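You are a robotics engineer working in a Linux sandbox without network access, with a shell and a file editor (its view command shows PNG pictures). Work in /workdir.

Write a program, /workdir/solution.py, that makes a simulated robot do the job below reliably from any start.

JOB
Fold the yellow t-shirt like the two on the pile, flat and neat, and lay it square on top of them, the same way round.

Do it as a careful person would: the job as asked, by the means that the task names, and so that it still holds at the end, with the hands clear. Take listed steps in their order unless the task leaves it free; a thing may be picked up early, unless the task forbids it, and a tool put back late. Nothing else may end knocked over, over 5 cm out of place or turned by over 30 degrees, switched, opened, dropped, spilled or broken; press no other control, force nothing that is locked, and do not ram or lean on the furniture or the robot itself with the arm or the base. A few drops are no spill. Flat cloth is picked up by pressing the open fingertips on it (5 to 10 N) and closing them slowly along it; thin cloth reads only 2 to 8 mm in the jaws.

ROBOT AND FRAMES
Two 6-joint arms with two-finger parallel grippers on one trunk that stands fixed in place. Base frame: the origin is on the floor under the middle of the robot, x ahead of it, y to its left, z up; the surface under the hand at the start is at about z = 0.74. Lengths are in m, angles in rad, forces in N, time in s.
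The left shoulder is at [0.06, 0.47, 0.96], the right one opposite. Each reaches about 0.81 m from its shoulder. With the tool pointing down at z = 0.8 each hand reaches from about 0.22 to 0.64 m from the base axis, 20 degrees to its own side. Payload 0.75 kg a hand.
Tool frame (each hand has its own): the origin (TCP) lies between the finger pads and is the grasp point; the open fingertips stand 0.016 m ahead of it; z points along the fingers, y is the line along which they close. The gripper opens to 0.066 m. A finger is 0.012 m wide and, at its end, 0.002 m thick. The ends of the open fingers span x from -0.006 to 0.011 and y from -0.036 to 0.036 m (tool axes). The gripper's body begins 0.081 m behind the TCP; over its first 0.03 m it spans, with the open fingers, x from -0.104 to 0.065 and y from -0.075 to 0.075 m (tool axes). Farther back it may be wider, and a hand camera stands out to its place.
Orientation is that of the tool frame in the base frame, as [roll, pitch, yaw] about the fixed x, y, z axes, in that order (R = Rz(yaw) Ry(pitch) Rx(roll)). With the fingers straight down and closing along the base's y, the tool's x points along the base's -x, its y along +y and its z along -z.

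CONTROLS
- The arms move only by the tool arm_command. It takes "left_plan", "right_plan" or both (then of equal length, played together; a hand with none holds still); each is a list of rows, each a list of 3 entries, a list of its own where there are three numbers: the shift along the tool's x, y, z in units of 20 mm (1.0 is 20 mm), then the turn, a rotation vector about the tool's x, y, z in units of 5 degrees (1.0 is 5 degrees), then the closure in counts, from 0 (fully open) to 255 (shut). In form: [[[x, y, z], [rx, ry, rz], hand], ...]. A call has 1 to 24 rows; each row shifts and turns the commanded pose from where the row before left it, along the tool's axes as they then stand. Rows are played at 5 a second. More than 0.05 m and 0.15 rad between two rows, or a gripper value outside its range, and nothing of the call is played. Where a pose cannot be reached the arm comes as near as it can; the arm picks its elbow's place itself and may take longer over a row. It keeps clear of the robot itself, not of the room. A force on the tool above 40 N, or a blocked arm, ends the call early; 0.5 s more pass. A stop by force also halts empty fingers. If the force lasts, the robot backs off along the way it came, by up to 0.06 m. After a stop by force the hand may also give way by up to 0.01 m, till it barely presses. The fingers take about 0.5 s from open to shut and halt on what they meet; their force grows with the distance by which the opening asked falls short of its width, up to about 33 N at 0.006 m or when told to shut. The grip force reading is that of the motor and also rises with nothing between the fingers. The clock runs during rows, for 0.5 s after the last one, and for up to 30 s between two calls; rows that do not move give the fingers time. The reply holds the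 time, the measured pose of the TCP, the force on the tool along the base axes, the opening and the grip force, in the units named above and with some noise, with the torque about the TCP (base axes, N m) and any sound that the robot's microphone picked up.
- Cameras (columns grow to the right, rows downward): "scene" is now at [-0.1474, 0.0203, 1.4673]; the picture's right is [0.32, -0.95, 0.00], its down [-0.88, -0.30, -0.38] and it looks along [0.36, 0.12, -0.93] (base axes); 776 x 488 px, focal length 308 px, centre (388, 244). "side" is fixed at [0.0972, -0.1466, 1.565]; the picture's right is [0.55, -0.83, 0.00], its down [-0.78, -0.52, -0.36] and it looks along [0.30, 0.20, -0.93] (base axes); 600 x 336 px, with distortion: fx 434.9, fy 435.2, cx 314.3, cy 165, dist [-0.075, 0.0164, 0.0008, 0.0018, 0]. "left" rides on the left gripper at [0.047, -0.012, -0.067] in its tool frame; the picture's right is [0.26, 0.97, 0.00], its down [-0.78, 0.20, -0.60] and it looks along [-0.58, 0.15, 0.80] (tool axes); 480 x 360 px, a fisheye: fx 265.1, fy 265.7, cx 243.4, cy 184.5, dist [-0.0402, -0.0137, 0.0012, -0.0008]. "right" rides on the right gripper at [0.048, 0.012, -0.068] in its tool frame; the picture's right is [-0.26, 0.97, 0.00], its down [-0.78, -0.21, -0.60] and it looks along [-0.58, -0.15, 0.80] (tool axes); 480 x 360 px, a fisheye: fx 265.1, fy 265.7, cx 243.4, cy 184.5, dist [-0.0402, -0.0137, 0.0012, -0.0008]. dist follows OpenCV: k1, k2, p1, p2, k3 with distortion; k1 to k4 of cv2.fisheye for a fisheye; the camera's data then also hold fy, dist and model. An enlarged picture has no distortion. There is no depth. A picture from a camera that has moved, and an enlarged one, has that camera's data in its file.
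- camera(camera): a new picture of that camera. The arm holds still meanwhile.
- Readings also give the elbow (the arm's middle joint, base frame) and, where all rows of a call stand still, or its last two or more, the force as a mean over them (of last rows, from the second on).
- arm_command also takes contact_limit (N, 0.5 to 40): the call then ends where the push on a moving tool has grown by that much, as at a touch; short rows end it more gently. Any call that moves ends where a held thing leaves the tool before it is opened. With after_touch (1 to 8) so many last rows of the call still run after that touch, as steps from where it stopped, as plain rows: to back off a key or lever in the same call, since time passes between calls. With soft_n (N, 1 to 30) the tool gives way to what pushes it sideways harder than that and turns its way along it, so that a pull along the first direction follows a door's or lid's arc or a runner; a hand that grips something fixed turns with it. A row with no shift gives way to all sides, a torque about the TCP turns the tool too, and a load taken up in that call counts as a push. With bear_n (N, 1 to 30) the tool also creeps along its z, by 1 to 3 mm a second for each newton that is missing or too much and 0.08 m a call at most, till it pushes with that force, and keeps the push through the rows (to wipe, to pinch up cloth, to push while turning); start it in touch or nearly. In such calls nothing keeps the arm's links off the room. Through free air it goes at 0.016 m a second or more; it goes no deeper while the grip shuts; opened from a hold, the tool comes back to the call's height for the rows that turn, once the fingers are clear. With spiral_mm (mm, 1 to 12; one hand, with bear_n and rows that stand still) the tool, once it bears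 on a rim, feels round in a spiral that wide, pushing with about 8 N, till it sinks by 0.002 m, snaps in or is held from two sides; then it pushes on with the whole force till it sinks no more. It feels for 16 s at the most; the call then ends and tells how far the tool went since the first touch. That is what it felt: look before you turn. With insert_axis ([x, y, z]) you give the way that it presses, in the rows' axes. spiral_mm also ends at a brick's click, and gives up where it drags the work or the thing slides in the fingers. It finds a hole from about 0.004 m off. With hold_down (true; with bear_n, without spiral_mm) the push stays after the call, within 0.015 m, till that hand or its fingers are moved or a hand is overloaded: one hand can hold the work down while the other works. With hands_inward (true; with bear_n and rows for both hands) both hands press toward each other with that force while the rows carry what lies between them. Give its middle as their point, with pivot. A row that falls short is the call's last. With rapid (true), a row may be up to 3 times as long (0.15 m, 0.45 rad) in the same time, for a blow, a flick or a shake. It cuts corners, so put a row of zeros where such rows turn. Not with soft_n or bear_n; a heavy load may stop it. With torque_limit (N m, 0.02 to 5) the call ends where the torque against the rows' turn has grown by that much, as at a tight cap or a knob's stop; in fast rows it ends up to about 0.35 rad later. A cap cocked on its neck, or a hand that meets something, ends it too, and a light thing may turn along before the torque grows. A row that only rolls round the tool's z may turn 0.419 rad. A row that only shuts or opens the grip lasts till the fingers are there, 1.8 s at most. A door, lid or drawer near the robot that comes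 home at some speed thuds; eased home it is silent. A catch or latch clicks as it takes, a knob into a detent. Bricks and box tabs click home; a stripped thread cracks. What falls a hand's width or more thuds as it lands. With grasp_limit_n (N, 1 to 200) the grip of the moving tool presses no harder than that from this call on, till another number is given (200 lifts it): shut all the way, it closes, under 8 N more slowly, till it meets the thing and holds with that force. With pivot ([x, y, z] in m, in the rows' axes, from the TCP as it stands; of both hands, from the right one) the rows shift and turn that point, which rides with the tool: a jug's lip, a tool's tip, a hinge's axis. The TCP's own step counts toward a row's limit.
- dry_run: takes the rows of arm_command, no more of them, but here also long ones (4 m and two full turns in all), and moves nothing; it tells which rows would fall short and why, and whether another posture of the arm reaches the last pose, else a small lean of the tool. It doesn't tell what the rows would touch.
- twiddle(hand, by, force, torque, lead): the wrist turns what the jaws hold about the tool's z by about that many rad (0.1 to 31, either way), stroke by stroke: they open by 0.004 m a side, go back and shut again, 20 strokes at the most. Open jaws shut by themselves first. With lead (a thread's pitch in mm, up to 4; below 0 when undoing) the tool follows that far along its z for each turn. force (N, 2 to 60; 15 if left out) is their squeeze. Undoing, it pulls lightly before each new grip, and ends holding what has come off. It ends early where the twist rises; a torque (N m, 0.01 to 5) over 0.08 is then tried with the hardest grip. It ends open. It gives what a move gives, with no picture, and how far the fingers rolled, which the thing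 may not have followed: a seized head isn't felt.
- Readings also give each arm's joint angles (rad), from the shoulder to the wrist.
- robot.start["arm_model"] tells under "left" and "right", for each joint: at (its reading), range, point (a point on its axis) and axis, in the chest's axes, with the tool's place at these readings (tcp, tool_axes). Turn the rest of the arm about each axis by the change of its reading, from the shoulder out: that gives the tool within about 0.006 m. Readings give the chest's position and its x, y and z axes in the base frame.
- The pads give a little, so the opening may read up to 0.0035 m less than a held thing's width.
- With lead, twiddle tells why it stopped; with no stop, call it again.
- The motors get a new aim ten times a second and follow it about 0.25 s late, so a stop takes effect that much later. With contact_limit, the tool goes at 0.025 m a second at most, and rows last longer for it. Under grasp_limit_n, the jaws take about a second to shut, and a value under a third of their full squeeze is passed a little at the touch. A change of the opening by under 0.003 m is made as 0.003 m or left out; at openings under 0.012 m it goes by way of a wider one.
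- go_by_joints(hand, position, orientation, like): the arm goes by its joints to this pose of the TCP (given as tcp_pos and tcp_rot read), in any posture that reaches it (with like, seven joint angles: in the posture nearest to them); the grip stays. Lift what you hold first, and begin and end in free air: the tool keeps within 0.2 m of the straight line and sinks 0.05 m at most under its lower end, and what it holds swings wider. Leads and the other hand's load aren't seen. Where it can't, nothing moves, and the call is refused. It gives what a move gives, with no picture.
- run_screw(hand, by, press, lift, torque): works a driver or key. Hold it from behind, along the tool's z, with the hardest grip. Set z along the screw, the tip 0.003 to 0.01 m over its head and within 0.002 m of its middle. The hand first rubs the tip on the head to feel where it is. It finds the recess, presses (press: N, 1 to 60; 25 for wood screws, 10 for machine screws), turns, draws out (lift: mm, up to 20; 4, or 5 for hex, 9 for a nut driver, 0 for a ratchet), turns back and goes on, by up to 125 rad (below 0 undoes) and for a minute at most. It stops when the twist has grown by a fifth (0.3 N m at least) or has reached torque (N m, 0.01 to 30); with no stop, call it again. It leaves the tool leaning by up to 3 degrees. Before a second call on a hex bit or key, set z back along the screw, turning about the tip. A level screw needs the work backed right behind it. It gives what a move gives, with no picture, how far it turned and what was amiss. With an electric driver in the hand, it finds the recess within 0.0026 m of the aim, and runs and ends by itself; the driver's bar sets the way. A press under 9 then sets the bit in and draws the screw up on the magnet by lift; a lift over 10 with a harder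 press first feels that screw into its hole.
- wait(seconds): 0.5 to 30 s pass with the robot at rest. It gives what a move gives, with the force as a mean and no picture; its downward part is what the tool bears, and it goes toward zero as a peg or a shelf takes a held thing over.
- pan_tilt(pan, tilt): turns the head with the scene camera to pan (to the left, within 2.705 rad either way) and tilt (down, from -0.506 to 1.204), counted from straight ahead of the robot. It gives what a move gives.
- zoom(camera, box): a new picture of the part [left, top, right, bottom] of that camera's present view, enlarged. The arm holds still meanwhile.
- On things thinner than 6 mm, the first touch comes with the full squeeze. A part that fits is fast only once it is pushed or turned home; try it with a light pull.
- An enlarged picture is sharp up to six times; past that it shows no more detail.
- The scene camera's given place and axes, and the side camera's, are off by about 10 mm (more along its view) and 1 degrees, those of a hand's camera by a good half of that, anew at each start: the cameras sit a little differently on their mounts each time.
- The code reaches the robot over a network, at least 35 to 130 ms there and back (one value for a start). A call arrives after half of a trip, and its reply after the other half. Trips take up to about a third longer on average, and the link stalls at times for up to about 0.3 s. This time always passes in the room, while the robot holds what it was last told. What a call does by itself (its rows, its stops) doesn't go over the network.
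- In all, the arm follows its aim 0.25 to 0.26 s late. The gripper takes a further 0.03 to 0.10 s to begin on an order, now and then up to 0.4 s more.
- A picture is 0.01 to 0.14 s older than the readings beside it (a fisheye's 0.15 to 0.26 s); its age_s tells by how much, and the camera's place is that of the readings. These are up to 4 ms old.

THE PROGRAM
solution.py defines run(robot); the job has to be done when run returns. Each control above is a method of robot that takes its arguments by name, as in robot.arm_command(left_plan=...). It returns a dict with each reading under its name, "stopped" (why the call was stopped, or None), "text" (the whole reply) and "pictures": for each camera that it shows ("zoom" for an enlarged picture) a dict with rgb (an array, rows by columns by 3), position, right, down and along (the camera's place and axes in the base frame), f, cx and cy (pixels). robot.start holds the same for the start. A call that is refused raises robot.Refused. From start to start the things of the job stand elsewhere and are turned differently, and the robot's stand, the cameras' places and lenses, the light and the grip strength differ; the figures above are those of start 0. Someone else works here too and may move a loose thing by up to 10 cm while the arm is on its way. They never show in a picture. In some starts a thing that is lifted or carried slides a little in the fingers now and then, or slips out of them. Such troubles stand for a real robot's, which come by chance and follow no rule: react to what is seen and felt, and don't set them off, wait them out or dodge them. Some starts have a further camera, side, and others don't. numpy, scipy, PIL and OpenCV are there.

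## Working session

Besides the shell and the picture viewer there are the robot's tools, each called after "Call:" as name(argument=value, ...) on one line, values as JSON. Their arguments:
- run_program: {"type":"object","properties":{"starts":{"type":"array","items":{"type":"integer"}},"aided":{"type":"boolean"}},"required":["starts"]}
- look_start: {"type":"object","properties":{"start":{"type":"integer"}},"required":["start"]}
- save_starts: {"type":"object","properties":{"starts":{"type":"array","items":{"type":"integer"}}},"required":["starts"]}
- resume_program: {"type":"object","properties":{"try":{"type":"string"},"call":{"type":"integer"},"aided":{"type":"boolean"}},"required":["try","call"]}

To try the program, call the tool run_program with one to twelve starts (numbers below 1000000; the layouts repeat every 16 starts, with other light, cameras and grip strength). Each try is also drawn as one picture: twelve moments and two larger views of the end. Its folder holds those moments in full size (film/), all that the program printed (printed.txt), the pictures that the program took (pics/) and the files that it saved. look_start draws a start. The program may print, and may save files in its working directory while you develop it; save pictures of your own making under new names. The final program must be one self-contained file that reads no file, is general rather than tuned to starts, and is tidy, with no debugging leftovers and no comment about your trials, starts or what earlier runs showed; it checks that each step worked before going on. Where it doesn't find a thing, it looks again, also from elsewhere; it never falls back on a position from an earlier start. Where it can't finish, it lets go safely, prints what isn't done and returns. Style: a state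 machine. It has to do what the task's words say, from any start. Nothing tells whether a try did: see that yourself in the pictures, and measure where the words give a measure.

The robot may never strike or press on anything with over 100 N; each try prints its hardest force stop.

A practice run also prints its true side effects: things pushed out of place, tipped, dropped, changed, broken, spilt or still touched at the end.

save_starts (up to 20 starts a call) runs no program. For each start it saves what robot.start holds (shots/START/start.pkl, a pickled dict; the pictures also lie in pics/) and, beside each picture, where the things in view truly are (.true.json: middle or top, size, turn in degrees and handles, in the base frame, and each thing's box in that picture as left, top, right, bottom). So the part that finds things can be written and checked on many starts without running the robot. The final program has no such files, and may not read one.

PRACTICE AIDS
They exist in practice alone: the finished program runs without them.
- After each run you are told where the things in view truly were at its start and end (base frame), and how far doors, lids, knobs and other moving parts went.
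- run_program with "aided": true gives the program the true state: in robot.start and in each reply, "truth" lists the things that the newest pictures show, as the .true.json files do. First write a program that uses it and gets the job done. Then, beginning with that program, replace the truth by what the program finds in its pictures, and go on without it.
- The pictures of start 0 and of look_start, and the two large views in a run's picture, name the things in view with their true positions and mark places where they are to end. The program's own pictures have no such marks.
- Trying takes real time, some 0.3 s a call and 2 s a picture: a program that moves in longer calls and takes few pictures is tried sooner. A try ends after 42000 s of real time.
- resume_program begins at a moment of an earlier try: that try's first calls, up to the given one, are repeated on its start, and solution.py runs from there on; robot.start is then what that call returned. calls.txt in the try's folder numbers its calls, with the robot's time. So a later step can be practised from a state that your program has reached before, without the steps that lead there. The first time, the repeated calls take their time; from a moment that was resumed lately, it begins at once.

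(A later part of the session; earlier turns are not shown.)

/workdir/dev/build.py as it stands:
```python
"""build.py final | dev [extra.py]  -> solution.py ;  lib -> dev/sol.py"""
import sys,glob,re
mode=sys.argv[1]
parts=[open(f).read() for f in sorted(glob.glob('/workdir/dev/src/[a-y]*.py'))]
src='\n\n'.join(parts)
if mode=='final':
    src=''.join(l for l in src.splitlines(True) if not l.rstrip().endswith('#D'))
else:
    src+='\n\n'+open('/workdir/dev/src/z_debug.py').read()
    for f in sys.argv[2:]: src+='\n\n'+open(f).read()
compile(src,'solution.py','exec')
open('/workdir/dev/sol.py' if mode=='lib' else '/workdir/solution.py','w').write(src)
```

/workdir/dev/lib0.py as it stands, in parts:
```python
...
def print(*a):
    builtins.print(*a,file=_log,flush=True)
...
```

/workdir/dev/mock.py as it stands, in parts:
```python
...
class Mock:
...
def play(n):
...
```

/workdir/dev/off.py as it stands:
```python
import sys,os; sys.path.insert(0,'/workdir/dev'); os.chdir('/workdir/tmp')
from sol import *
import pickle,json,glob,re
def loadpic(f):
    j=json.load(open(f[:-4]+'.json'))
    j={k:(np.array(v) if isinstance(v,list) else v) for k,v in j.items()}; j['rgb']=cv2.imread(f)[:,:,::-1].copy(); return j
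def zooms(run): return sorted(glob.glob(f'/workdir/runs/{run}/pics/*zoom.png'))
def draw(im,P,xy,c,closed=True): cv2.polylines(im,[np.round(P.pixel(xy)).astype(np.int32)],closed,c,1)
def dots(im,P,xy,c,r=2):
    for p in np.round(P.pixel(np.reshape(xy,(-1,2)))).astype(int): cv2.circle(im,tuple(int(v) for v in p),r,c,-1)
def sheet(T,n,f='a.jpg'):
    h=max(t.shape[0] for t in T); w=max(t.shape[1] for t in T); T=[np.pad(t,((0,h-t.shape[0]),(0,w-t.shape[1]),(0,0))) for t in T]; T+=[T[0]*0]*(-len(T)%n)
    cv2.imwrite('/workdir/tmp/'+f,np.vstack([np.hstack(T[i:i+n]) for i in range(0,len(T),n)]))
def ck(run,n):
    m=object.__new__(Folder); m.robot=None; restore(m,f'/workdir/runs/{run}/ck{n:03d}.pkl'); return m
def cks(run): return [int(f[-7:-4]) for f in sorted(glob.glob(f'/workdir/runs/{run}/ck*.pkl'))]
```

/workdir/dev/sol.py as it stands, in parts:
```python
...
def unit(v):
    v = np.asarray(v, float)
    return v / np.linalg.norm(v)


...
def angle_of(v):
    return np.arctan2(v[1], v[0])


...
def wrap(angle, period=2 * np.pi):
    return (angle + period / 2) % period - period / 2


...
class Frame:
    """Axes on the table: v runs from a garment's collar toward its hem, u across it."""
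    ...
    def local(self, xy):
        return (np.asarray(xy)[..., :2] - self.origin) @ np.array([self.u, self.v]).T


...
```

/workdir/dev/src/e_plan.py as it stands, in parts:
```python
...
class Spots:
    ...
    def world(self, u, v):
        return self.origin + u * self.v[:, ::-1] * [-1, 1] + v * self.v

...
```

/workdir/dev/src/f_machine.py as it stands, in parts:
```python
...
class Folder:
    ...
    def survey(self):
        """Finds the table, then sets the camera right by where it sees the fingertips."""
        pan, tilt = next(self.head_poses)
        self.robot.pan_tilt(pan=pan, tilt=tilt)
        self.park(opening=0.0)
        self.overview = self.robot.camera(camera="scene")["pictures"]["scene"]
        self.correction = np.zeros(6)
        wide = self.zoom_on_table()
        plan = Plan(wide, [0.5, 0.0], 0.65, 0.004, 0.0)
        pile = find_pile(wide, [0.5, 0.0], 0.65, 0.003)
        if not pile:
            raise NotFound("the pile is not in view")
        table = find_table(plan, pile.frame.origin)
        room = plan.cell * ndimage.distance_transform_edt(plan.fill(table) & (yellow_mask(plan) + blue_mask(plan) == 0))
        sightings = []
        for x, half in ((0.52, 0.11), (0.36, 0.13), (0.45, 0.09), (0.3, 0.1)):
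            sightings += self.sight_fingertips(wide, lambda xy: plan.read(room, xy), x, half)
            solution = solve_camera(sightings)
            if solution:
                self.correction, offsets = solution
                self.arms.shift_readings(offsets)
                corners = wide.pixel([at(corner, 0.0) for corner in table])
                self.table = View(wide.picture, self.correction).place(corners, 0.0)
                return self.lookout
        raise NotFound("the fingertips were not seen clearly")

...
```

```bash
cd /workdir; for s in 212 213 214 215 216 217 220 221 225; do echo == $s; awk '/STATE hang_by_edge/{f=1} /STATE check_side/{f=0; print "--"} f' runs/076_start$s/log.txt | grep -v option | grep "pinch\|STATE unfold\|n=9 \|n=10 \|n=11 \|--" | cut -c1-330; done
```

```text
== 212
   pinch left meet [0.594 0.147] place [0.594 0.147] cost 0.32 fingers [ 0.092 -0.378 -0.921] y [0.972 0.236 0.   ] right meet [0.282 0.177] place [0.282 0.177] cost 0.31 fingers [ 0.049  0.562 -0.825] y [-0.996  0.087  0.   ]
  . t=107.1 real=1856 n=9 l:[0.586 0.145 0.752] lag[ -8  -2 -18] F[ 20 -10  -7] o=7.4 r:[0.289 0.171 0.75 ] lag[  9  -8 -20] F[ 7 11 -7] o=3.2
STATE unfold_side call=75 t=107.1 real=1856
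  . t=110.7 real=1967 n=10 l:[0.668 0.044 1.075] lag[-12 -12  -5] F[-19  10  -3] o=6.9 r:[ 0.374 -0.032  1.068] lag[ 12  -3 -12] F[17 14  4] o=3.2
--
== 213
   pinch left meet [0.591 0.149] place [0.591 0.149] cost 0.30 fingers [ 0.118 -0.371 -0.921] y [0.953 0.303 0.   ] right meet [0.275 0.156] place [0.275 0.156] cost 0.17 fingers [ 0.008  0.479 -0.878] y [-1.     0.017 -0.   ]
  . t=78.5 real=1248 n=9 l:[0.587 0.149 0.755] lag[ -5   1 -15] F[19 -8 -6] o=2.6 r:[0.276 0.154 0.754] lag[  1  -3 -16] F[ 9 19 -9] o=0.0
  . t=81.1 real=1382 n=9 r:[0.281 0.157 0.753] lag[ 6  0 -3] F[ 8 17  0] o=42.4
  . t=87.9 real=1653 n=9 r:[0.276 0.152 0.755] lag[  1  -3 -15] F[ 8 20 -8] o=2.6
STATE unfold_side call=65 t=87.9 real=1653
  . t=91.7 real=1791 n=11 l:[0.678 0.05  1.073] lag[-7 -7 -7] F[-16   8  -4] o=2.3 r:[ 0.363 -0.031  1.07 ] lag[  7   0 -10] F[14 14  6] o=2.6
--
== 214
   pinch left meet [0.603 0.143] place [0.603 0.143] cost 0.37 fingers [ 0.121 -0.464 -0.878] y [0.968 0.252 0.   ] right meet [0.293 0.169] place [0.293 0.169] cost 0.26 fingers [ 0.039  0.563 -0.825] y [-0.998  0.07   0.   ]
  . t=82.7 real=1311 n=9 l:[0.599 0.141 0.755] lag[ -5  -1 -15] F[17 -8 -7] o=3.2 r:[0.298 0.165 0.754] lag[  6  -6 -16] F[10 18 -8] o=5.0
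STATE unfold_side call=59 t=82.7 real=1311
  . t=86.6 real=1427 n=11 l:[0.671 0.043 1.077] lag[-10 -13  -3] F[-18   8  -5] o=3.0 r:[ 0.371 -0.031  1.07 ] lag[ 10  -1 -10] F[14 11  2] o=4.7
--
== 215
   pinch left meet [0.632 0.128] place [0.632 0.128] cost 0.55 fingers [ 0.338 -0.452 -0.825] y [ 0.801  0.598 -0.   ] right meet [0.325 0.126] place [0.325 0.126] cost 0.11 fingers [ 0.128  0.368 -0.921] y [-0.945  0.328  0.   ]
  . t=89.6 real=1552 n=9 l:[0.628 0.124 0.755] lag[ -6  -6 -15] F[15 -8 -8] o=4.8 r:[0.328 0.125 0.752] lag[  6  -6 -18] F[12 23 -6] o=2.0
STATE unfold_side call=64 t=89.6 real=1552
--
== 216
   pinch left meet [0.595 0.139] place [0.595 0.139] cost 0.30 fingers [ 0.115 -0.372 -0.921] y [0.956 0.294 0.   ] right meet [0.284 0.155] place [0.284 0.155] cost 0.18 fingers [ 0.013  0.479 -0.878] y [-1.     0.026 -0.   ]
  . t=87.6 real=1386 n=9 l:[0.599 0.134 0.742] lag[  4  -3 -28] F[ 7 -3  1] o=9.2 r:[0.29  0.159 0.752] lag[  7   4 -18] F[-2 -3  2] o=8.0
STATE unfold_side call=67 t=89.4 real=1461
  . t=93.1 real=1580 n=11 l:[0.673 0.041 1.07 ] lag[-10 -15 -10] F[ 9 -9  4] o=3.2 r:[ 0.369 -0.033  1.071] lag[10 -3 -9] F[12 11  1] o=3.2
--
== 217
   pinch left meet [0.593 0.155] place [0.593 0.155] cost 0.28 fingers [ 0.092 -0.281 -0.955] y [0.95  0.311 0.   ] right meet [0.281 0.16 ] place [0.281 0.16 ] cost 0.26 fingers [ 0.004  0.479 -0.878] y [-1.     0.009  0.   ]
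  . t=95.0 real=1610 n=9 l:[0.586 0.154 0.755] lag[ -7  -1 -15] F[17 -9 -7] o=4.2 r:[0.287 0.157 0.75 ] lag[  8  -6 -20] F[10 20 -8] o=7.6
STATE unfold_side call=70 t=95.0 real=1610
  . t=98.7 real=1725 n=11 l:[0.651 0.01  1.058] lag[-11 -15 -22] F[ 16 -15   2] o=4.2 r:[ 0.349 -0.034  1.07 ] lag[ 11  -2 -10] F[14 13  3] o=7.8
--
== 220
   pinch left meet [0.609 0.131] place [0.609 0.131] cost 0.35 fingers [ 0.157 -0.453 -0.878] y [0.945 0.328 0.   ] right meet [0.272 0.114] place [0.272 0.114] cost 0.11 fingers [-0.003  0.296 -0.955] y [-1.    -0.009  0.   ]
  . t=118.0 real=2379 n=9 l:[0.605 0.128 0.753] lag[ -5  -2 -17] F[20 -9 -7] o=2.5 r:[0.275 0.108 0.757] lag[  5  -7 -13] F[ 7 14 -6] o=7.9
STATE unfold_side call=77 t=118.0 real=2379
  . t=122.3 real=2485 n=11 l:[0.685 0.049 1.085] lag[-10 -10   5] F[-6  3  2] o=2.5 r:[ 0.354 -0.035  1.071] lag[ 8 -1 -9] F[15 16  6] o=4.7
--
== 221
   pinch left meet [0.56  0.038] place [0.56  0.038] cost 0.42 fingers [ 0.256 -0.405 -0.878] y [0.846 0.534 0.   ] right meet [0.269 0.025] place [0.269 0.025] cost 0.25 fingers [-0.07   0.287 -0.955] y [-0.972 -0.236  0.   ]
  . t=85.8 real=1462 n=9 l:[0.557 0.036 0.756] lag[ -5  -1 -14] F[ 16 -13  -6] o=7.6 r:[0.272 0.022 0.758] lag[  4  -4 -12] F[ 7 11 -6] o=2.8
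STATE unfold_side call=59 t=85.8 real=1463
--
   pinch left meet [0.603 0.121] place [0.603 0.121] cost 0.38 fingers [ 0.23  -0.314 -0.921] y [0.807 0.591 0.   ] right meet [0.29  0.115] place [0.29  0.115] cost 0.07 fingers [ 0.099  0.278 -0.955] y [-0.942  0.336 -0.   ]
  . t=173.7 real=3002 n=9 l:[0.597 0.12  0.753] lag[ -6   0 -17] F[-3  1 -5] o=3.2 r:[0.291 0.11  0.754] lag[  2  -7 -16] F[ 7 18 -6] o=4.4
STATE unfold_side call=110 t=173.7 real=3002
  . t=177.5 real=3079 n=11 l:[0.678 0.05  1.074] lag[-5 -7 -6] F[-2  0  1] o=3.2 r:[ 0.365 -0.03   1.069] lag[  7   0 -11] F[13 15  4] o=4.4
--
== 225
   pinch left meet [0.6   0.113] place [0.6   0.113] cost 0.37 fingers [ 0.233 -0.312 -0.921] y [0.801 0.598 0.   ] right meet [0.286 0.109] place [0.286 0.109] cost 0.11 fingers [ 0.003  0.296 -0.955] y [-1.     0.009  0.   ]
  . t=89.9 real=1565 n=9 l:[0.594 0.112 0.754] lag[ -5  -1 -16] F[ 18 -10  -7] o=0.0 r:[0.287 0.106 0.754] lag[  2  -4 -16] F[ 7 16 -7] o=2.2
  . t=93.4 real=1660 n=9 l:[0.601 0.114 0.753] lag[ 2  1 -3] F[ 4 -2  1] o=42.5
  . t=104.8 real=1962 n=9 l:[0.596 0.109 0.754] lag[ -4  -1 -16] F[ 17 -12  -7] o=0.0
  . t=107.5 real=2029 n=9 l:[0.604 0.111 0.753] lag[ 4  1 -3] F[17 -8 -1] o=42.5
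  . t=113.6 real=2168 n=9 l:[0.593 0.105 0.753] lag[ -7  -2 -17] F[16 -9 -8] o=2.5
STATE unfold_side call=68 t=113.6 real=2168
--
```

```bash
cd /workdir; ls shots | head -40; ls shots/10 shots/10/pics 2>/dev/null; cat shots/10/pics/*scene*.true.json 2>/dev/null | head -c 2500; cat dev/l10.py | head -40
```

```text
0
1
10
100
101
102
103
104
105
106
107
108
109
11
110
111
112
113
114
115
116
117
118
119
12
120
121
122
123
124
125
126
127
128
129
13
130
131
132
133
shots/10:
pics
start.pkl

shots/10/pics:
000_left.json
000_left.png
000_left.true.json
000_right.json
000_right.png
000_right.true.json
000_scene.json
000_scene.png
000_scene.true.json
000_side.json
000_side.png
000_side.true.json
from off import *
m=ck('069_start186',12)
print(m.table, m.pile)
wide=View(loadpic(zooms('069_start186')[3]),m.correction)
p=find_pile(wide,[.5,0],.65,.003); print(p.frame.origin,p.frame.v,p.size)
S=800; k=700
im=np.full((S,S+300,3),255,np.uint8); px=lambda xy:np.round(np.stack([450-xy[:,1]*k,S-20-xy[:,0]*k],1)).astype(np.int32)
cv2.fillPoly(im,[px(m.table)],(150,190,220)); cv2.fillPoly(im,[px(p.outline)],(200,120,60)); cv2.fillPoly(im,[px(m.shirt.outline)],(0,210,240))
cv2.arrowedLine(im,tuple(px(p.frame.origin[None])[0].tolist()),tuple(px((p.frame.origin-.08*p.frame.v)[None])[0].tolist()),(0,0,0),2)
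cv2.fillPoly(im,[px(np.array([[0,-.6],[0,.6],[DECK_X,.6],[DECK_X,-.6]]))],(90,90,90))
for hand in HANDS:
    for h,c in ((0,(0,0,255)),(.08,(0,128,0)),(.27,(255,0,0))):
        r=best_margin(hand,SHOULDER[hand][:2],h); print(h,r); cv2.circle(im,tuple(int(x) for x in px(SHOULDER[hand][None])[0]),int(r*k),c,1)
cv2.imwrite('/workdir/tmp/a.jpg',im)
```

Call:
look_start(start=10)

```text
time_s: 0.0
left_tcp_pos: [0.3471, 0.0558, 0.9655]
left_tcp_rot: [3.126, -0.011, 3.136]
left_ft_force: [-0.1, 0.1, -0.3]
left_ft_torque: [-0.03, 0.02, 0.0]
left_opening: 0.066
left_finger_force: 0.0
left_joint angles: [0.965, 0.553, 0.0, 1.079, 0.0, 1.529, 0.958]
left_elbow: [0.179, 0.299, 1.1839]
right_tcp_pos: [0.3411, -0.242, 1.0774]
right_tcp_rot: [-3.131, -0.011, 3.141]
right_ft_force: [-0.7, -0.1, 0.3]
right_ft_torque: [0.01, 0.0, 0.0]
right_opening: 0.066
right_finger_force: 0.1
right_joint angles: [0.682, 0.021, 0.0, 1.487, -0.002, 1.649, 0.681]
right_elbow: [0.111, -0.428, 1.2592]
chest position: [-0.0001, -0.0001, 0.96]
chest axes: [[1.0, -0.0002, 0.0], [0.0002, 1.0, 0.0], [0.0, 0.0, 1.0]]
head pan, tilt: [-0.119, 0.817]
pictures: runs/077_start10/pics/000_scene.png, runs/077_start10/pics/000_right.png, runs/077_start10/pics/000_left.png, runs/077_start10/pics/000_side.png
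```

View /workdir/runs/077_start10/pics/000_scene.png

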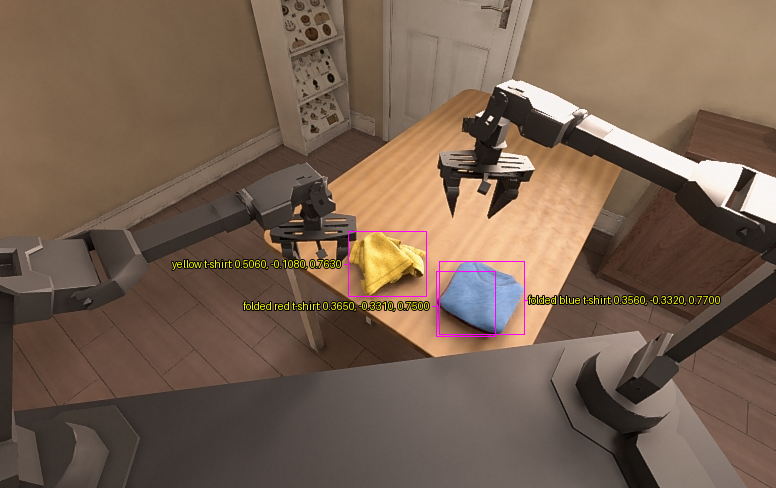

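```bash
cd /workdir/dev; python3 build.py lib x_par.py; cat off.py; ls ../runs/069_start186 | head -30; python3 - <<'EOF'
from off import *
m=ck('069_start186',12)
print(m.table, m.pile and (m.pile.frame.origin,m.pile.frame.v))
import pickle
L=pickle.load(open('/workdir/tmp/layouts.pkl','rb'))
print(type(L), L[10] if not isinstance(L,dict) else L.get(10))
EOF
```

```text
import sys,os; sys.path.insert(0,'/workdir/dev'); os.chdir('/workdir/tmp')
from sol import *
import pickle,json,glob,re
def loadpic(f):
    j=json.load(open(f[:-4]+'.json'))
    j={k:(np.array(v) if isinstance(v,list) else v) for k,v in j.items()}; j['rgb']=cv2.imread(f)[:,:,::-1].copy(); return j
def zooms(run): return sorted(glob.glob(f'/workdir/runs/{run}/pics/*zoom.png'))
def draw(im,P,xy,c,closed=True): cv2.polylines(im,[np.round(P.pixel(xy)).astype(np.int32)],closed,c,1)
def dots(im,P,xy,c,r=2):
    for p in np.round(P.pixel(np.reshape(xy,(-1,2)))).astype(int): cv2.circle(im,tuple(int(v) for v in p),r,c,-1)
def sheet(T,n,f='a.jpg'):
    h=max(t.shape[0] for t in T); w=max(t.shape[1] for t in T); T=[np.pad(t,((0,h-t.shape[0]),(0,w-t.shape[1]),(0,0))) for t in T]; T+=[T[0]*0]*(-len(T)%n)
    cv2.imwrite('/workdir/tmp/'+f,np.vstack([np.hstack(T[i:i+n]) for i in range(0,len(T),n)]))
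def ck(run,n):
    m=object.__new__(Folder); m.robot=None; restore(m,f'/workdir/runs/{run}/ck{n:03d}.pkl'); return m
def cks(run): return [int(f[-7:-4]) for f in sorted(glob.glob(f'/workdir/runs/{run}/ck*.pkl'))]
calls.txt
ck000.pkl
ck008.pkl
ck012.pkl
film.png
log.txt
mont0.jpg
printed.txt
solution.py
v00_assess.jpg
[[ 1.601 -0.735]
 [ 0.672  0.27 ]
 [ 0.095 -0.281]
 [ 1.067 -1.244]] None
<class 'dict'> (array([[ 1.599, -0.722],
       [ 0.674,  0.27 ],
       [ 0.099, -0.285],
       [ 1.087, -1.272]]), array([[ 0.459, -0.326],
       [ 0.459, -0.323],
       [ 0.458, -0.321],
       [ 0.458, -0.318],
       [ 0.459, -0.315],
       [ 0.458, -0.312],
       [ 0.457, -0.309],
       [ 0.455, -0.307],
       [ 0.453, -0.305],
       [ 0.451, -0.303],
       [ 0.449, -0.3  ],
       [ 0.447, -0.298],
       [ 0.445, -0.296],
       [ 0.442, -0.294],
       [ 0.44 , -0.293],
       [ 0.437, -0.291],
       [ 0.435, -0.289],
       [ 0.433, -0.288],
       [ 0.43 , -0.286],
       [ 0.428, -0.284],
       [ 0.425, -0.283],
       [ 0.423, -0.281],
       [ 0.42 , -0.279],
       [ 0.418, -0.278],
       [ 0.415, -0.276],
       [ 0.413, -0.274],
       [ 0.41 , -0.273],
       [ 0.408, -0.271],
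       [ 0.405, -0.269],
       [ 0.403, -0.268],
       [ 0.4  , -0.266],
       [ 0.398, -0.264],
       [ 0.395, -0.263],
       [ 0.393, -0.261],
       [ 0.39 , -0.259],
       [ 0.388, -0.257],
       [ 0.386, -0.255],
       [ 0.383, -0.254],
       [ 0.381, -0.252],
       [ 0.378, -0.25 ],
       [ 0.376, -0.248],
       [ 0.374, -0.246],
       [ 0.372, -0.244],
       [ 0.37 , -0.242],
       [ 0.368, -0.24 ],
       [ 0.365, -0.238],
       [ 0.363, -0.235],
       [ 0.361, -0.233],
       [ 0.359, -0.232],
       [ 0.356, -0.23 ],
       [ 0.354, -0.229],
       [ 0.351, -0.227],
       [ 0.348, -0.226],
       [ 0.345, -0.225],
       [ 0.343, -0.225],
       [ 0.34 , -0.226],
       [ 0.337, -0.227],
       [ 0.334, -0.228],
       [ 0.332, -0.229],
       [ 0.329, -0.23 ],
       [ 0.326, -0.232],
       [ 0.324, -0.234],
       [ 0.322, -0.235],
       [ 0.32 , -0.238],
       [ 0.318, -0.24 ],
       [ 0.316, -0.242],
       [ 0.314, -0.244],
       [ 0.312, -0.246],
       [ 0.31 , -0.248],
       [ 0.307, -0.25 ],
       [ 0.305, -0.252],
       [ 0.304, -0.255],
       [ 0.302, -0.257],
       [ 0.3  , -0.26 ],
       [ 0.298, -0.262],
       [ 0.296, -0.264],
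       [ 0.294, -0.266],
       [ 0.292, -0.269],
       [ 0.29 , -0.271],
       [ 0.288, -0.273],
       [ 0.286, -0.275],
       [ 0.284, -0.277],
       [ 0.281, -0.279],
       [ 0.279, -0.281],
       [ 0.278, -0.284],
       [ 0.276, -0.286],
       [ 0.274, -0.289],
       [ 0.273, -0.291],
       [ 0.271, -0.293],
       [ 0.269, -0.296],
       [ 0.268, -0.298],
       [ 0.266, -0.301],
       [ 0.264, -0.303],
       [ 0.263, -0.306],
       [ 0.262, -0.309],
       [ 0.26 , -0.311],
       [ 0.259, -0.314],
       [ 0.258, -0.317],
       [ 0.256, -0.319],
       [ 0.255, -0.322],
       [ 0.254, -0.325],
       [ 0.252, -0.327],
       [ 0.251, -0.33 ],
       [ 0.25 , -0.332],
       [ 0.249, -0.335],
       [ 0.248, -0.338],
       [ 0.249, -0.341],
       [ 0.25 , -0.343],
       [ 0.252, -0.346],
       [ 0.254, -0.348],
       [ 0.256, -0.35 ],
       [ 0.258, -0.352],
       [ 0.26 , -0.354],
       [ 0.262, -0.356],
       [ 0.265, -0.358],
       [ 0.267, -0.361],
       [ 0.269, -0.363],
       [ 0.271, -0.365],
       [ 0.273, -0.367],
       [ 0.275, -0.369],
       [ 0.277, -0.371],
       [ 0.28 , -0.373],
       [ 0.282, -0.375],
       [ 0.284, -0.377],
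       [ 0.287, -0.378],
       [ 0.289, -0.38 ],
       [ 0.291, -0.382],
       [ 0.293, -0.385],
       [ 0.295, -0.387],
       [ 0.297, -0.39 ],
       [ 0.299, -0.392],
       [ 0.301, -0.394],
       [ 0.303, -0.395],
       [ 0.306, -0.397],
       [ 0.308, -0.399],
       [ 0.31 , -0.401],
       [ 0.312, -0.403],
       [ 0.315, -0.405],
       [ 0.317, -0.407],
       [ 0.319, -0.409],
       [ 0.322, -0.411],
       [ 0.324, -0.412],
       [ 0.326, -0.414],
       [ 0.329, -0.417],
       [ 0.331, -0.419],
       [ 0.333, -0.42 ],
       [ 0.336, -0.422],
       [ 0.338, -0.424],
       [ 0.341, -0.426],
       [ 0.343, -0.428],
       [ 0.345, -0.43 ],
       [ 0.347, -0.432],
       [ 0.349, -0.434],
       [ 0.352, -0.436],
       [ 0.354, -0.437],
       [ 0.357, -0.438],
       [ 0.36 , -0.439],
       [ 0.363, -0.438],
       [ 0.365, -0.438],
       [ 0.368, -0.436],
       [ 0.37 , -0.435],
       [ 0.373, -0.433],
       [ 0.375, -0.432],
       [ 0.378, -0.43 ],
       [ 0.38 , -0.428],
       [ 0.383, -0.427],
       [ 0.386, -0.426],
       [ 0.389, -0.426],
       [ 0.392, -0.426],
       [ 0.395, -0.425],
       [ 0.397, -0.425],
       [ 0.399, -0.423],
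       [ 0.401, -0.421],
       [ 0.402, -0.419],
       [ 0.403, -0.416],
       [ 0.405, -0.414],
       [ 0.406, -0.411],
       [ 0.408, -0.409],
       [ 0.41 , -0.406],
       [ 0.411, -0.404],
       [ 0.412, -0.401],
       [ 0.414, -0.398],
       [ 0.416, -0.396],
       [ 0.418, -0.394],
       [ 0.42 , -0.391],
       [ 0.422, -0.389],
       [ 0.425, -0.387],
       [ 0.427, -0.385],
       [ 0.429, -0.383],
       [ 0.431, -0.381],
       [ 0.433, -0.378],
       [ 0.435, -0.376],
       [ 0.437, -0.374],
       [ 0.439, -0.372],
       [ 0.442, -0.37 ],
       [ 0.444, -0.368],
       [ 0.446, -0.366],
       [ 0.448, -0.364],
       [ 0.449, -0.362],
       [ 0.451, -0.36 ],
       [ 0.453, -0.358],
       [ 0.454, -0.355],
       [ 0.454, -0.352],
       [ 0.454, -0.349],
       [ 0.454, -0.346],
       [ 0.455, -0.344],
       [ 0.456, -0.341],
       [ 0.457, -0.338],
       [ 0.457, -0.335],
       [ 0.458, -0.332],
       [ 0.459, -0.33 ],
       [ 0.459, -0.327]]), array([[ 0.635, -0.095],
       [ 0.633, -0.092],
       [ 0.632, -0.09 ],
       [ 0.631, -0.087],
       [ 0.63 , -0.084],
       [ 0.629, -0.081],
       [ 0.628, -0.078],
       [ 0.627, -0.076],
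       [ 0.625, -0.073],
       [ 0.624, -0.07 ],
       [ 0.622, -0.068],
       [ 0.621, -0.065],
       [ 0.619, -0.063],
       [ 0.617, -0.061],
       [ 0.615, -0.059],
       [ 0.613, -0.056],
       [ 0.61 , -0.054],
       [ 0.608, -0.052],
       [ 0.606, -0.051],
       [ 0.603, -0.049],
       [ 0.601, -0.047],
       [ 0.6  , -0.044],
       [ 0.601, -0.041],
       [ 0.603, -0.039],
       [ 0.604, -0.036],
       [ 0.605, -0.033],
       [ 0.605, -0.03 ],
       [ 0.603, -0.028],
       [ 0.601, -0.026],
       [ 0.598, -0.025],
       [ 0.595, -0.024],
       [ 0.592, -0.023],
       [ 0.59 , -0.022],
       [ 0.587, -0.021],
       [ 0.584, -0.021],
       [ 0.581, -0.02 ],
       [ 0.578, -0.019],
       [ 0.575, -0.018],
       [ 0.573, -0.016],
       [ 0.57 , -0.015],
       [ 0.567, -0.014],
       [ 0.564, -0.013],
       [ 0.561, -0.012],
       [ 0.559, -0.011],
       [ 0.556, -0.011],
       [ 0.553, -0.01 ],
       [ 0.55 , -0.009],
       [ 0.547, -0.008],
       [ 0.544, -0.007],
       [ 0.541, -0.006],
       [ 0.538, -0.005],
       [ 0.535, -0.005],
       [ 0.533, -0.005],
       [ 0.53 , -0.004],
       [ 0.527, -0.004],
       [ 0.524, -0.005],
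       [ 0.522, -0.007],
       [ 0.52 , -0.01 ],
       [ 0.519, -0.012],
       [ 0.518, -0.015],
       [ 0.516, -0.018],
       [ 0.515, -0.021],
       [ 0.514, -0.023],
       [ 0.513, -0.026],
       [ 0.511, -0.029],
       [ 0.509, -0.031],
       [ 0.507, -0.033],
       [ 0.505, -0.035],
       [ 0.502, -0.036],
       [ 0.499, -0.037],
       [ 0.496, -0.037],
       [ 0.493, -0.038],
       [ 0.491, -0.04 ],
       [ 0.488, -0.041],
       [ 0.485, -0.041],
       [ 0.482, -0.041],
       [ 0.479, -0.041],
       [ 0.476, -0.042],
       [ 0.473, -0.043],
       [ 0.47 , -0.044],
       [ 0.467, -0.045],
       [ 0.464, -0.045],
       [ 0.462, -0.044],
       [ 0.459, -0.043],
       [ 0.457, -0.041],
       [ 0.455, -0.038],
       [ 0.453, -0.036],
       [ 0.45 , -0.035],
       [ 0.447, -0.035],
       [ 0.444, -0.035],
       [ 0.441, -0.035],
       [ 0.438, -0.035],
       [ 0.436, -0.036],
       [ 0.433, -0.037],
       [ 0.43 , -0.037],
       [ 0.427, -0.037],
       [ 0.424, -0.037],
       [ 0.421, -0.038],
       [ 0.418, -0.039],
       [ 0.415, -0.04 ],
       [ 0.413, -0.042],
       [ 0.41 , -0.044],
       [ 0.408, -0.046],
       [ 0.406, -0.048],
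       [ 0.405, -0.051],
       [ 0.405, -0.054],
       [ 0.406, -0.057],
       [ 0.407, -0.06 ],
       [ 0.409, -0.062],
       [ 0.41 , -0.065],
       [ 0.412, -0.067],
       [ 0.414, -0.07 ],
       [ 0.416, -0.072],
       [ 0.418, -0.074],
       [ 0.42 , -0.076],
       [ 0.422, -0.079],
       [ 0.423, -0.081],
       [ 0.425, -0.083],
       [ 0.427, -0.085],
       [ 0.429, -0.088],
       [ 0.43 , -0.091],
       [ 0.432, -0.093],
       [ 0.433, -0.096],
       [ 0.434, -0.099],
       [ 0.436, -0.101],
       [ 0.437, -0.104],
       [ 0.438, -0.107],
       [ 0.439, -0.11 ],
       [ 0.439, -0.113],
       [ 0.438, -0.115],
       [ 0.438, -0.118],
       [ 0.439, -0.121],
       [ 0.44 , -0.124],
       [ 0.441, -0.127],
       [ 0.442, -0.13 ],
       [ 0.443, -0.132],
       [ 0.445, -0.135],
       [ 0.447, -0.137],
       [ 0.449, -0.14 ],
       [ 0.451, -0.142],
       [ 0.453, -0.144],
       [ 0.455, -0.146],
       [ 0.457, -0.149],
       [ 0.458, -0.151],
       [ 0.459, -0.154],
       [ 0.46 , -0.157],
       [ 0.462, -0.159],
       [ 0.464, -0.161],
       [ 0.464, -0.164],
       [ 0.462, -0.166],
       [ 0.46 , -0.168],
       [ 0.457, -0.17 ],
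       [ 0.455, -0.172],
       [ 0.454, -0.175],
       [ 0.453, -0.178],
       [ 0.452, -0.18 ],
       [ 0.451, -0.183],
       [ 0.45 , -0.186],
       [ 0.449, -0.189],
       [ 0.449, -0.192],
       [ 0.45 , -0.195],
       [ 0.451, -0.197],
       [ 0.453, -0.2  ],
       [ 0.456, -0.201],
       [ 0.459, -0.201],
       [ 0.461, -0.2  ],
       [ 0.464, -0.199],
       [ 0.467, -0.199],
       [ 0.47 , -0.2  ],
       [ 0.473, -0.202],
       [ 0.475, -0.203],
       [ 0.478, -0.203],
       [ 0.481, -0.204],
       [ 0.484, -0.205],
       [ 0.487, -0.205],
       [ 0.49 , -0.204],
       [ 0.493, -0.203],
       [ 0.496, -0.203],
       [ 0.499, -0.204],
       [ 0.502, -0.205],
       [ 0.505, -0.205],
       [ 0.508, -0.205],
       [ 0.51 , -0.204],
       [ 0.513, -0.203],
       [ 0.516, -0.203],
       [ 0.519, -0.201],
       [ 0.521, -0.199],
       [ 0.523, -0.197],
       [ 0.525, -0.195],
       [ 0.527, -0.193],
       [ 0.53 , -0.191],
       [ 0.532, -0.189],
       [ 0.534, -0.187],
       [ 0.537, -0.186],
       [ 0.54 , -0.184],
       [ 0.542, -0.182],
       [ 0.544, -0.18 ],
       [ 0.546, -0.178],
       [ 0.549, -0.176],
       [ 0.551, -0.175],
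       [ 0.554, -0.175],
       [ 0.554, -0.178],
       [ 0.552, -0.18 ],
       [ 0.55 , -0.182],
       [ 0.548, -0.184],
       [ 0.546, -0.186],
       [ 0.543, -0.188],
       [ 0.541, -0.19 ],
       [ 0.538, -0.192],
       [ 0.536, -0.194],
       [ 0.534, -0.196],
       [ 0.531, -0.197],
       [ 0.529, -0.199],
       [ 0.527, -0.201],
       [ 0.525, -0.203],
       [ 0.523, -0.206],
       [ 0.52 , -0.208],
       [ 0.518, -0.21 ],
       [ 0.517, -0.212],
       [ 0.517, -0.215],
       [ 0.519, -0.217],
       [ 0.522, -0.219],
       [ 0.524, -0.221],
       [ 0.527, -0.222],
       [ 0.53 , -0.223],
       [ 0.533, -0.223],
       [ 0.536, -0.222],
       [ 0.537, -0.219],
       [ 0.539, -0.217],
       [ 0.541, -0.215],
       [ 0.542, -0.212],
       [ 0.544, -0.21 ],
       [ 0.546, -0.207],
       [ 0.548, -0.205],
       [ 0.55 , -0.202],
       [ 0.551, -0.2  ],
       [ 0.553, -0.197],
       [ 0.554, -0.195],
       [ 0.556, -0.192],
       [ 0.557, -0.19 ],
       [ 0.559, -0.187],
       [ 0.559, -0.184],
       [ 0.561, -0.181],
       [ 0.563, -0.179],
       [ 0.565, -0.177],
       [ 0.566, -0.174],
       [ 0.567, -0.171],
       [ 0.568, -0.168],
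       [ 0.569, -0.166],
       [ 0.569, -0.163],
       [ 0.569, -0.16 ],
       [ 0.569, -0.157],
       [ 0.571, -0.155],
       [ 0.574, -0.156],
       [ 0.577, -0.157],
       [ 0.58 , -0.158],
       [ 0.583, -0.159],
       [ 0.586, -0.159],
       [ 0.588, -0.158],
       [ 0.591, -0.156],
       [ 0.593, -0.154],
       [ 0.594, -0.151],
       [ 0.595, -0.149],
       [ 0.596, -0.146],
       [ 0.597, -0.143],
       [ 0.597, -0.14 ],
       [ 0.598, -0.137],
       [ 0.599, -0.134],
       [ 0.601, -0.132],
       [ 0.603, -0.129],
       [ 0.605, -0.127],
       [ 0.607, -0.125],
       [ 0.609, -0.123],
       [ 0.611, -0.121],
       [ 0.613, -0.119],
       [ 0.616, -0.117],
       [ 0.618, -0.116],
       [ 0.621, -0.114],
       [ 0.624, -0.113],
       [ 0.626, -0.111],
       [ 0.629, -0.109],
       [ 0.631, -0.107],
       [ 0.633, -0.105],
       [ 0.634, -0.103],
       [ 0.635, -0.1  ],
       [ 0.635, -0.097]]))
```

```bash
cd /workdir/dev; cat mock.py; python3 - <<'EOF'
from off import *
import pickle
L=pickle.load(open('/workdir/tmp/layouts.pkl','rb'))
for k in range(16):
    j=json.load(open(f'/workdir/shots/{k}/pics/000_scene.true.json'))['things']
    y=[t for t in j if 'yellow' in t['name']]; b=[t for t in j if 'blue' in t['name']]
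    T=L[k][0]
    # near edge
    mids=(T+np.roll(T,-1,0))/2; e=np.roll(T,-1,0)-T
    i=np.argmin([np.linalg.norm(m_) for m_ in mids])
    n=unit(T.mean(0)-mids[i])
    print(k,'edge mid',mids[i],'len %.2f'%np.linalg.norm(e[i]),'turn %.0f'%np.degrees(angle_of(n)),end=' | ')
    f=Frame(mids[i],n)
    if b: print('pile',b[0]['centre'][:2],b[0]['yaw']+90,'in table',f.local(b[0]['centre']),'%.0f'%(b[0]['yaw']+90-np.degrees(angle_of(n))),end=' | ')
    if y: print('heap',y[0]['centre'][:2],f.local(y[0]['centre']),'neck dir %.0f'%(np.degrees(wrap(angle_of(np.subtract(y[0]['neck'],y[0]['centre']))-angle_of(n)))),end='')
    print(' robot in table',f.local([0,0]))
EOF
```

```text
"""kinematic mock: checks row limits, reach and python errors; the shirt is a polygon set by state"""
import sys; sys.path.insert(0,'/workdir/dev')
from off import *
import sol
HALF=np.array([(.025,.004),(.046,0),(.056,.011),(.14,.048),(.215,.1),(.18,.165),(.145,.165),(.145,.385)]); FOLD=np.array([(.025,.009),(.046,0),(.056,.013),(.07,.03),(.075,.385)])
CORN=np.vstack([HALF[:-1],[(.085,.385)]]); MIRROR=int(os.environ.get('MIRROR',0))
def shape(a,b): return np.vstack([a,b[::-1]*[-1,1]])
UPS=np.array([(.025,.009),(.046,0),(.056,.013),(.13,.035),(.215,.04),(.19,.11),(.145,.11),(.145,.31)])
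CAM=dict(position=np.array([-.119,0,1.493]),right=np.array([0,-1.,0]),down=np.array([-.7513,0,-.66]),along=np.array([.66,0,-.7513]),f=308.,cx=388.,cy=244.)
class Mock:
    class Refused(Exception): pass
    def __init__(s,n):
        s.table,s.pile,s.poly=pickle.load(open('layouts.pkl','rb'))[n]; s.h=.004; s.print=None; s.t=0
        s.p={h:np.array([.33,y,1.02]) for h,y in zip(HANDS,(.11,-.15))}; s.R={h:tool_rotation(0) for h in HANDS}; s.o={h:.066 for h in HANDS}; s.start=s.reply(); s.worst=1; s.gap=1; s.hit={}
    def reply(s,**k):
        r=dict(stopped=None,text='',time_s=round(s.t,1),**k)
        for h in HANDS: r.update({h+'_joint angles':[0]*7,h+'_tcp_pos':s.p[h].copy(),h+'_tcp_rot':s.R[h].as_euler('xyz'),h+'_opening':max(s.o[h],.003),h+'_ft_force':[0,0,0],h+'_ft_torque':[0,0,0]})
        return r
    def pan_tilt(s,**k): return s.reply()
    def go_by_joints(s,**k): return s.reply()
    def wait(s,seconds): return s.reply()
    def arm_command(s,**k):
        plans={h:k[h+'_plan'] for h in HANDS if h+'_plan' in k}; n=len(list(plans.values())[0]); assert n<=24 and all(len(p)==n for p in plans.values()); s.t+=.2*n+.6; m=3 if k.get('rapid') else 1
        for i in range(n):
            for h,p in plans.items():
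                d,w,g=p[i]; assert np.linalg.norm(d)*.02<=.05*m and np.linalg.norm(w)*np.radians(5)<=.15*m and 0<=g<=255,(d,w,g)
                s.p[h]=s.p[h]+s.R[h].apply(d)*.02; s.R[h]=s.R[h]*Rotation.from_rotvec(np.array(w)*np.radians(5)); s.o[h]=.066*(1-g/255)
                s.worst=min(s.worst,reach_margin(h,s.tip(h),s.R[h]))
                H=hand_points(s.tip(h),s.R[h]); box=Box(s.pile,[1,0]).corners()
                for name,d in(('deck',np.minimum(DECK_X-H[:,0],DECK_Z-H[:,2]).max()),('table',(TABLE_Z-H[:,2]).max()),('pile',np.minimum(depth_in(box,H),TABLE_Z+.045-H[:,2]).max())):
                    if d>0: s.hit[name,s.state,h]=round(max(s.hit.get((name,s.state,h),0),d),3)
            s.gap=min(s.gap,hands_gap(*[(s.tip(h),s.R[h]) for h in HANDS]))
        return s.reply()
    def tip(s,h): return s.p[h]+s.R[h].apply(FINGERTIP)
    def render(s,c):
        c=dict(c,rgb=np.full((488,776,3),(70,50,45),np.uint8)); v=View(c)
        def fill(P,col): cv2.fillPoly(c['rgb'],[np.round(v.pixel(P)*16).astype(np.int32)],col,cv2.LINE_AA,4)
        fill([at(p,0) for p in s.table],(200,155,110)); fill([at(p,.03) for p in s.pile],(90,125,175)); B=Box(s.pile,[-1,0]).frame; fill([at(B.world([.04*np.cos(a),-.085+.04*np.sin(a)]),.03) for a in np.linspace(0,np.pi,9)],(70,100,150)); fill([at(p,s.h) for p in s.poly],(215,180,55))
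        if s.print is not None: fill([at(s.print+.02*heading(a),s.h) for a in range(6)],(50,60,130))
        for h in HANDS:
            if s.o[h]<.001 and s.state=='survey': fill(s.tip(h)+s.R[h].apply([[0,0,0],[0,.04,-.07],[0,-.04,-.07]]),(40,40,40))
        return c
    def camera(s,camera): return s.reply(pictures={'scene':s.render(CAM)})
    def zoom(s,camera,box):
        k=min(776/(box[2]-box[0]),488/(box[3]-box[1])); return s.reply(pictures={'zoom':s.render(dict(CAM,f=308*k,cx=388+(388-(box[0]+box[2])/2)*k,cy=244+(244-(box[1]+box[3])/2)*k))})
def play(n):
    r=Mock(n); r.state=None; seq=[]
    def ck(m,state):
        prev,new=r.state,state.__name__; r.state=m.state_name=new; seq.append(new); log('STATE',new,r.t)
        if new=='recover': raise KeyboardInterrupt
        if new=='tuck_sides': m.span=.35
        if prev=='lay_open':
            f=Frame(m.spot.world([0,.06]),-m.spot.v); H=HALF.copy(); H[-1,1]=.27
            r.poly=f.world(shape(H,H)); r.print=None if MIRROR else f.world([0,.08])
        if prev=='hang_by_hem': r.poly=m.spot.world(shape(HALF,HALF)); r.print=m.spot.world([0,.08])
        if prev=='stretch_crease': r.f=m.spot; r.poly=r.f.world(shape(FOLD,FOLD)); r.print=r.f.world([0,.08])
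        if new=='fetch_pile': r.home=r.pile; r.pile=r.pile+fetching_shift(m.table,m.pile); print('  shift',fetching_shift(m.table,m.pile))
        if prev=='lay_on_pile': B=Box(r.pile,[-1,0]).frame; r.poly=B.world([(-.08,.1),(.08,.1),(.105,-.1),(-.105,-.1)]); r.h=.05; r.print=r.pile.mean(0)
    push=Folder.push_pile
    def pushing(m,goal):
        push(m,goal)
        if r.state=='return_pile': r.pile=r.poly=r.home; r.print=r.pile.mean(0)
    Folder.push_pile=pushing
    sol.checkpoint=ck; c=Counted(r)
    try: Folder(c).run()
    except KeyboardInterrupt: pass
    Folder.push_pile=push
    print(n,f't={r.t:.0f} reach {r.worst:.4f} gap {r.gap:.3f}',' '.join(x[:6] for x in seq[5:]),r.hit, np.round(getattr(r,'f',Frame([0,0],[1,0])).origin,2),np.round(getattr(r,'f',Frame([0,0],[1,0])).v,2))
if __name__=='__main__':
    sol.keep=lambda *a,**k:None
    for a in sys.argv[1:]:
        if '=' in a: k,v=a.split('='); setattr(sol,k,eval(v) if v[0] in 'TF0123456789.' else v)
        else: open('log.txt','a').write(f'=== {a}\n'); play(int(a))
0 edge mid [ 0.222 -0.045] len 0.80 turn -0 | pile [0.355, -0.246] -7.0 in table [-0.201  0.133] -7 | heap [0.369, -0.062] [-0.017  0.147] neck dir -11 robot in table [ 0.045 -0.222]
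1 edge mid [ 0.249 -0.077] len 0.79 turn -0 | pile [0.505, -0.319] 16.0 in table [-0.242  0.256] 16 | heap [0.421, -0.038] [0.039 0.172] neck dir -35 robot in table [ 0.077 -0.249]
2 edge mid [0.282 0.068] len 0.78 turn -0 | pile [0.538, -0.18] 16.0 in table [-0.248  0.256] 16 | heap [0.468, 0.116] [0.048 0.186] neck dir -27 robot in table [-0.068 -0.282]
3 edge mid [ 0.214 -0.045] len 0.79 turn 1 | pile [0.345, -0.295] 10.0 in table [-0.251  0.129] 9 | heap [0.335, 0.007] [0.051 0.121] neck dir -26 robot in table [ 0.047 -0.214]
4 edge mid [ 0.219 -0.033] len 0.78 turn -0 | pile [0.399, -0.245] -2.0 in table [-0.212  0.18 ] -2 | heap [0.391, -0.001] [0.032 0.172] neck dir -27 robot in table [ 0.033 -0.219]
5 edge mid [ 0.219 -0.055] len 0.80 turn 1 | pile [0.397, -0.277] -2.0 in table [-0.225  0.174] -3 | heap [0.442, 0.005] [0.056 0.224] neck dir 1 robot in table [ 0.059 -0.218]
6 edge mid [0.218 0.066] len 0.79 turn -0 | pile [0.403, -0.187] -13.0 in table [-0.253  0.185] -13 | heap [0.414, 0.078] [0.012 0.196] neck dir 7 robot in table [-0.066 -0.218]
7 edge mid [ 0.235 -0.204] len 0.81 turn 0 | pile [0.415, -0.45] -6.0 in table [-0.247  0.177] -6 | heap [0.396, -0.179] [0.024 0.161] neck dir -10 robot in table [ 0.206 -0.234]
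8 edge mid [0.22  0.049] len 0.79 turn 1 | pile [0.418, -0.145] -18.0 in table [-0.197  0.194] -19 | heap [0.36, 0.118] [0.067 0.141] neck dir -5 robot in table [-0.045 -0.221]
9 edge mid [ 0.219 -0.045] len 0.80 turn 1 | pile [0.375, -0.293] 11.0 in table [-0.249  0.154] 10 | heap [0.379, -0.071] [-0.027  0.16 ] neck dir -11 robot in table [ 0.047 -0.218]
10 edge mid [ 0.386 -0.007] len 0.80 turn -46 | pile [0.356, -0.332] -40.0 in table [-0.247  0.213] 6 | heap [0.506, -0.108] [0.016 0.156] neck dir -40 robot in table [-0.273 -0.273]
11 edge mid [ 0.22  -0.039] len 0.78 turn -0 | pile [0.34, -0.284] -14.0 in table [-0.245  0.12 ] -14 | heap [0.419, 0.001] [0.04  0.199] neck dir -41 robot in table [ 0.039 -0.22 ]
12 edge mid [ 0.233 -0.044] len 0.78 turn 1 | pile [0.447, -0.284] 7.0 in table [-0.244  0.21 ] 6 | heap [0.398, 0.009] [0.05  0.166] neck dir -40 robot in table [ 0.048 -0.232]
13 edge mid [ 0.222 -0.047] len 0.80 turn 1 | pile [0.348, -0.272] 18.0 in table [-0.226  0.125] 17 | heap [0.327, 0.021] [0.067 0.106] neck dir -26 robot in table [ 0.049 -0.221]
14 edge mid [ 0.219 -0.045] len 0.80 turn 0 | pile [0.449, -0.237] 7.0 in table [-0.194  0.229] 7 | heap [0.432, -0.044] [-0.001  0.213] neck dir -28 robot in table [ 0.047 -0.218]
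15 edge mid [0.214 0.06 ] len 0.79 turn -0 | pile [0.439, -0.136] 6.0 in table [-0.196  0.225] 6 | heap [0.399, 0.097] [0.037 0.185] neck dir -39 robot in table [-0.06  -0.214]
```

```bash
cd /workdir/dev; nproc; cat > combos.py <<'EOF'
"""mock on every arrangement (a) seen from every stand (s)"""
from mock import *
import mock
L=pickle.load(open('/workdir/tmp/layouts.pkl','rb'))
def tframe(T):
    mids=(T+np.roll(T,-1,0))/2; i=np.argmin([np.linalg.norm(m_) for m_ in mids]); return Frame(mids[i],unit(T.mean(0)-mids[i]))
def combo(a,s):
    fa,fs=tframe(L[a][0]),tframe(L[s][0]); return L[s][0],fs.world(fa.local(L[a][1])),fs.world(fa.local(L[a][2]))
init=Mock.__init__
def new(self,n):
    init(self,0); self.table,self.pile,self.poly=combo(n//100,n%100)
Mock.__init__=new
if __name__=='__main__':
    sol.keep=lambda *a,**k:None; sol.log=lambda *a:None; sol.dump=lambda *a:None
    for a in sys.argv[1:]: play(int(a))
EOF
grep -n "heap\|open_heap\|draw_off" mock.py | head; time python3 combos.py 7 107 | cut -c1-400
```

```text
2
Not done: the shirt could not be spread flat, so it is not folded.
7 t=152 reach 0.0918 gap 0.081 assess choose open_h draw_o assess choose open_h draw_o assess choose open_h draw_o assess choose open_h draw_o assess choose open_h draw_o assess choose open_h draw_o assess choose open_h draw_o assess choose open_h draw_o assess choose open_h draw_o assess choose finish {} [0. 0.] [1. 0.]
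  shift [-0.058  0.202]
Not done: the folded shirt does not lie square on the pile.
107 t=156 reach 0.0000 gap -0.001 lay_op assess hang_b stretc tuck_s check_ fetch_ check_ take_s lay_on flatte check_ finish return finish {('pile', 'return_pile', 'right'): np.float64(0.012)} [0.65 0.06] [-1.  0.]
real	0m5.004s
user	0m5.009s
sys	0m0.232s
```

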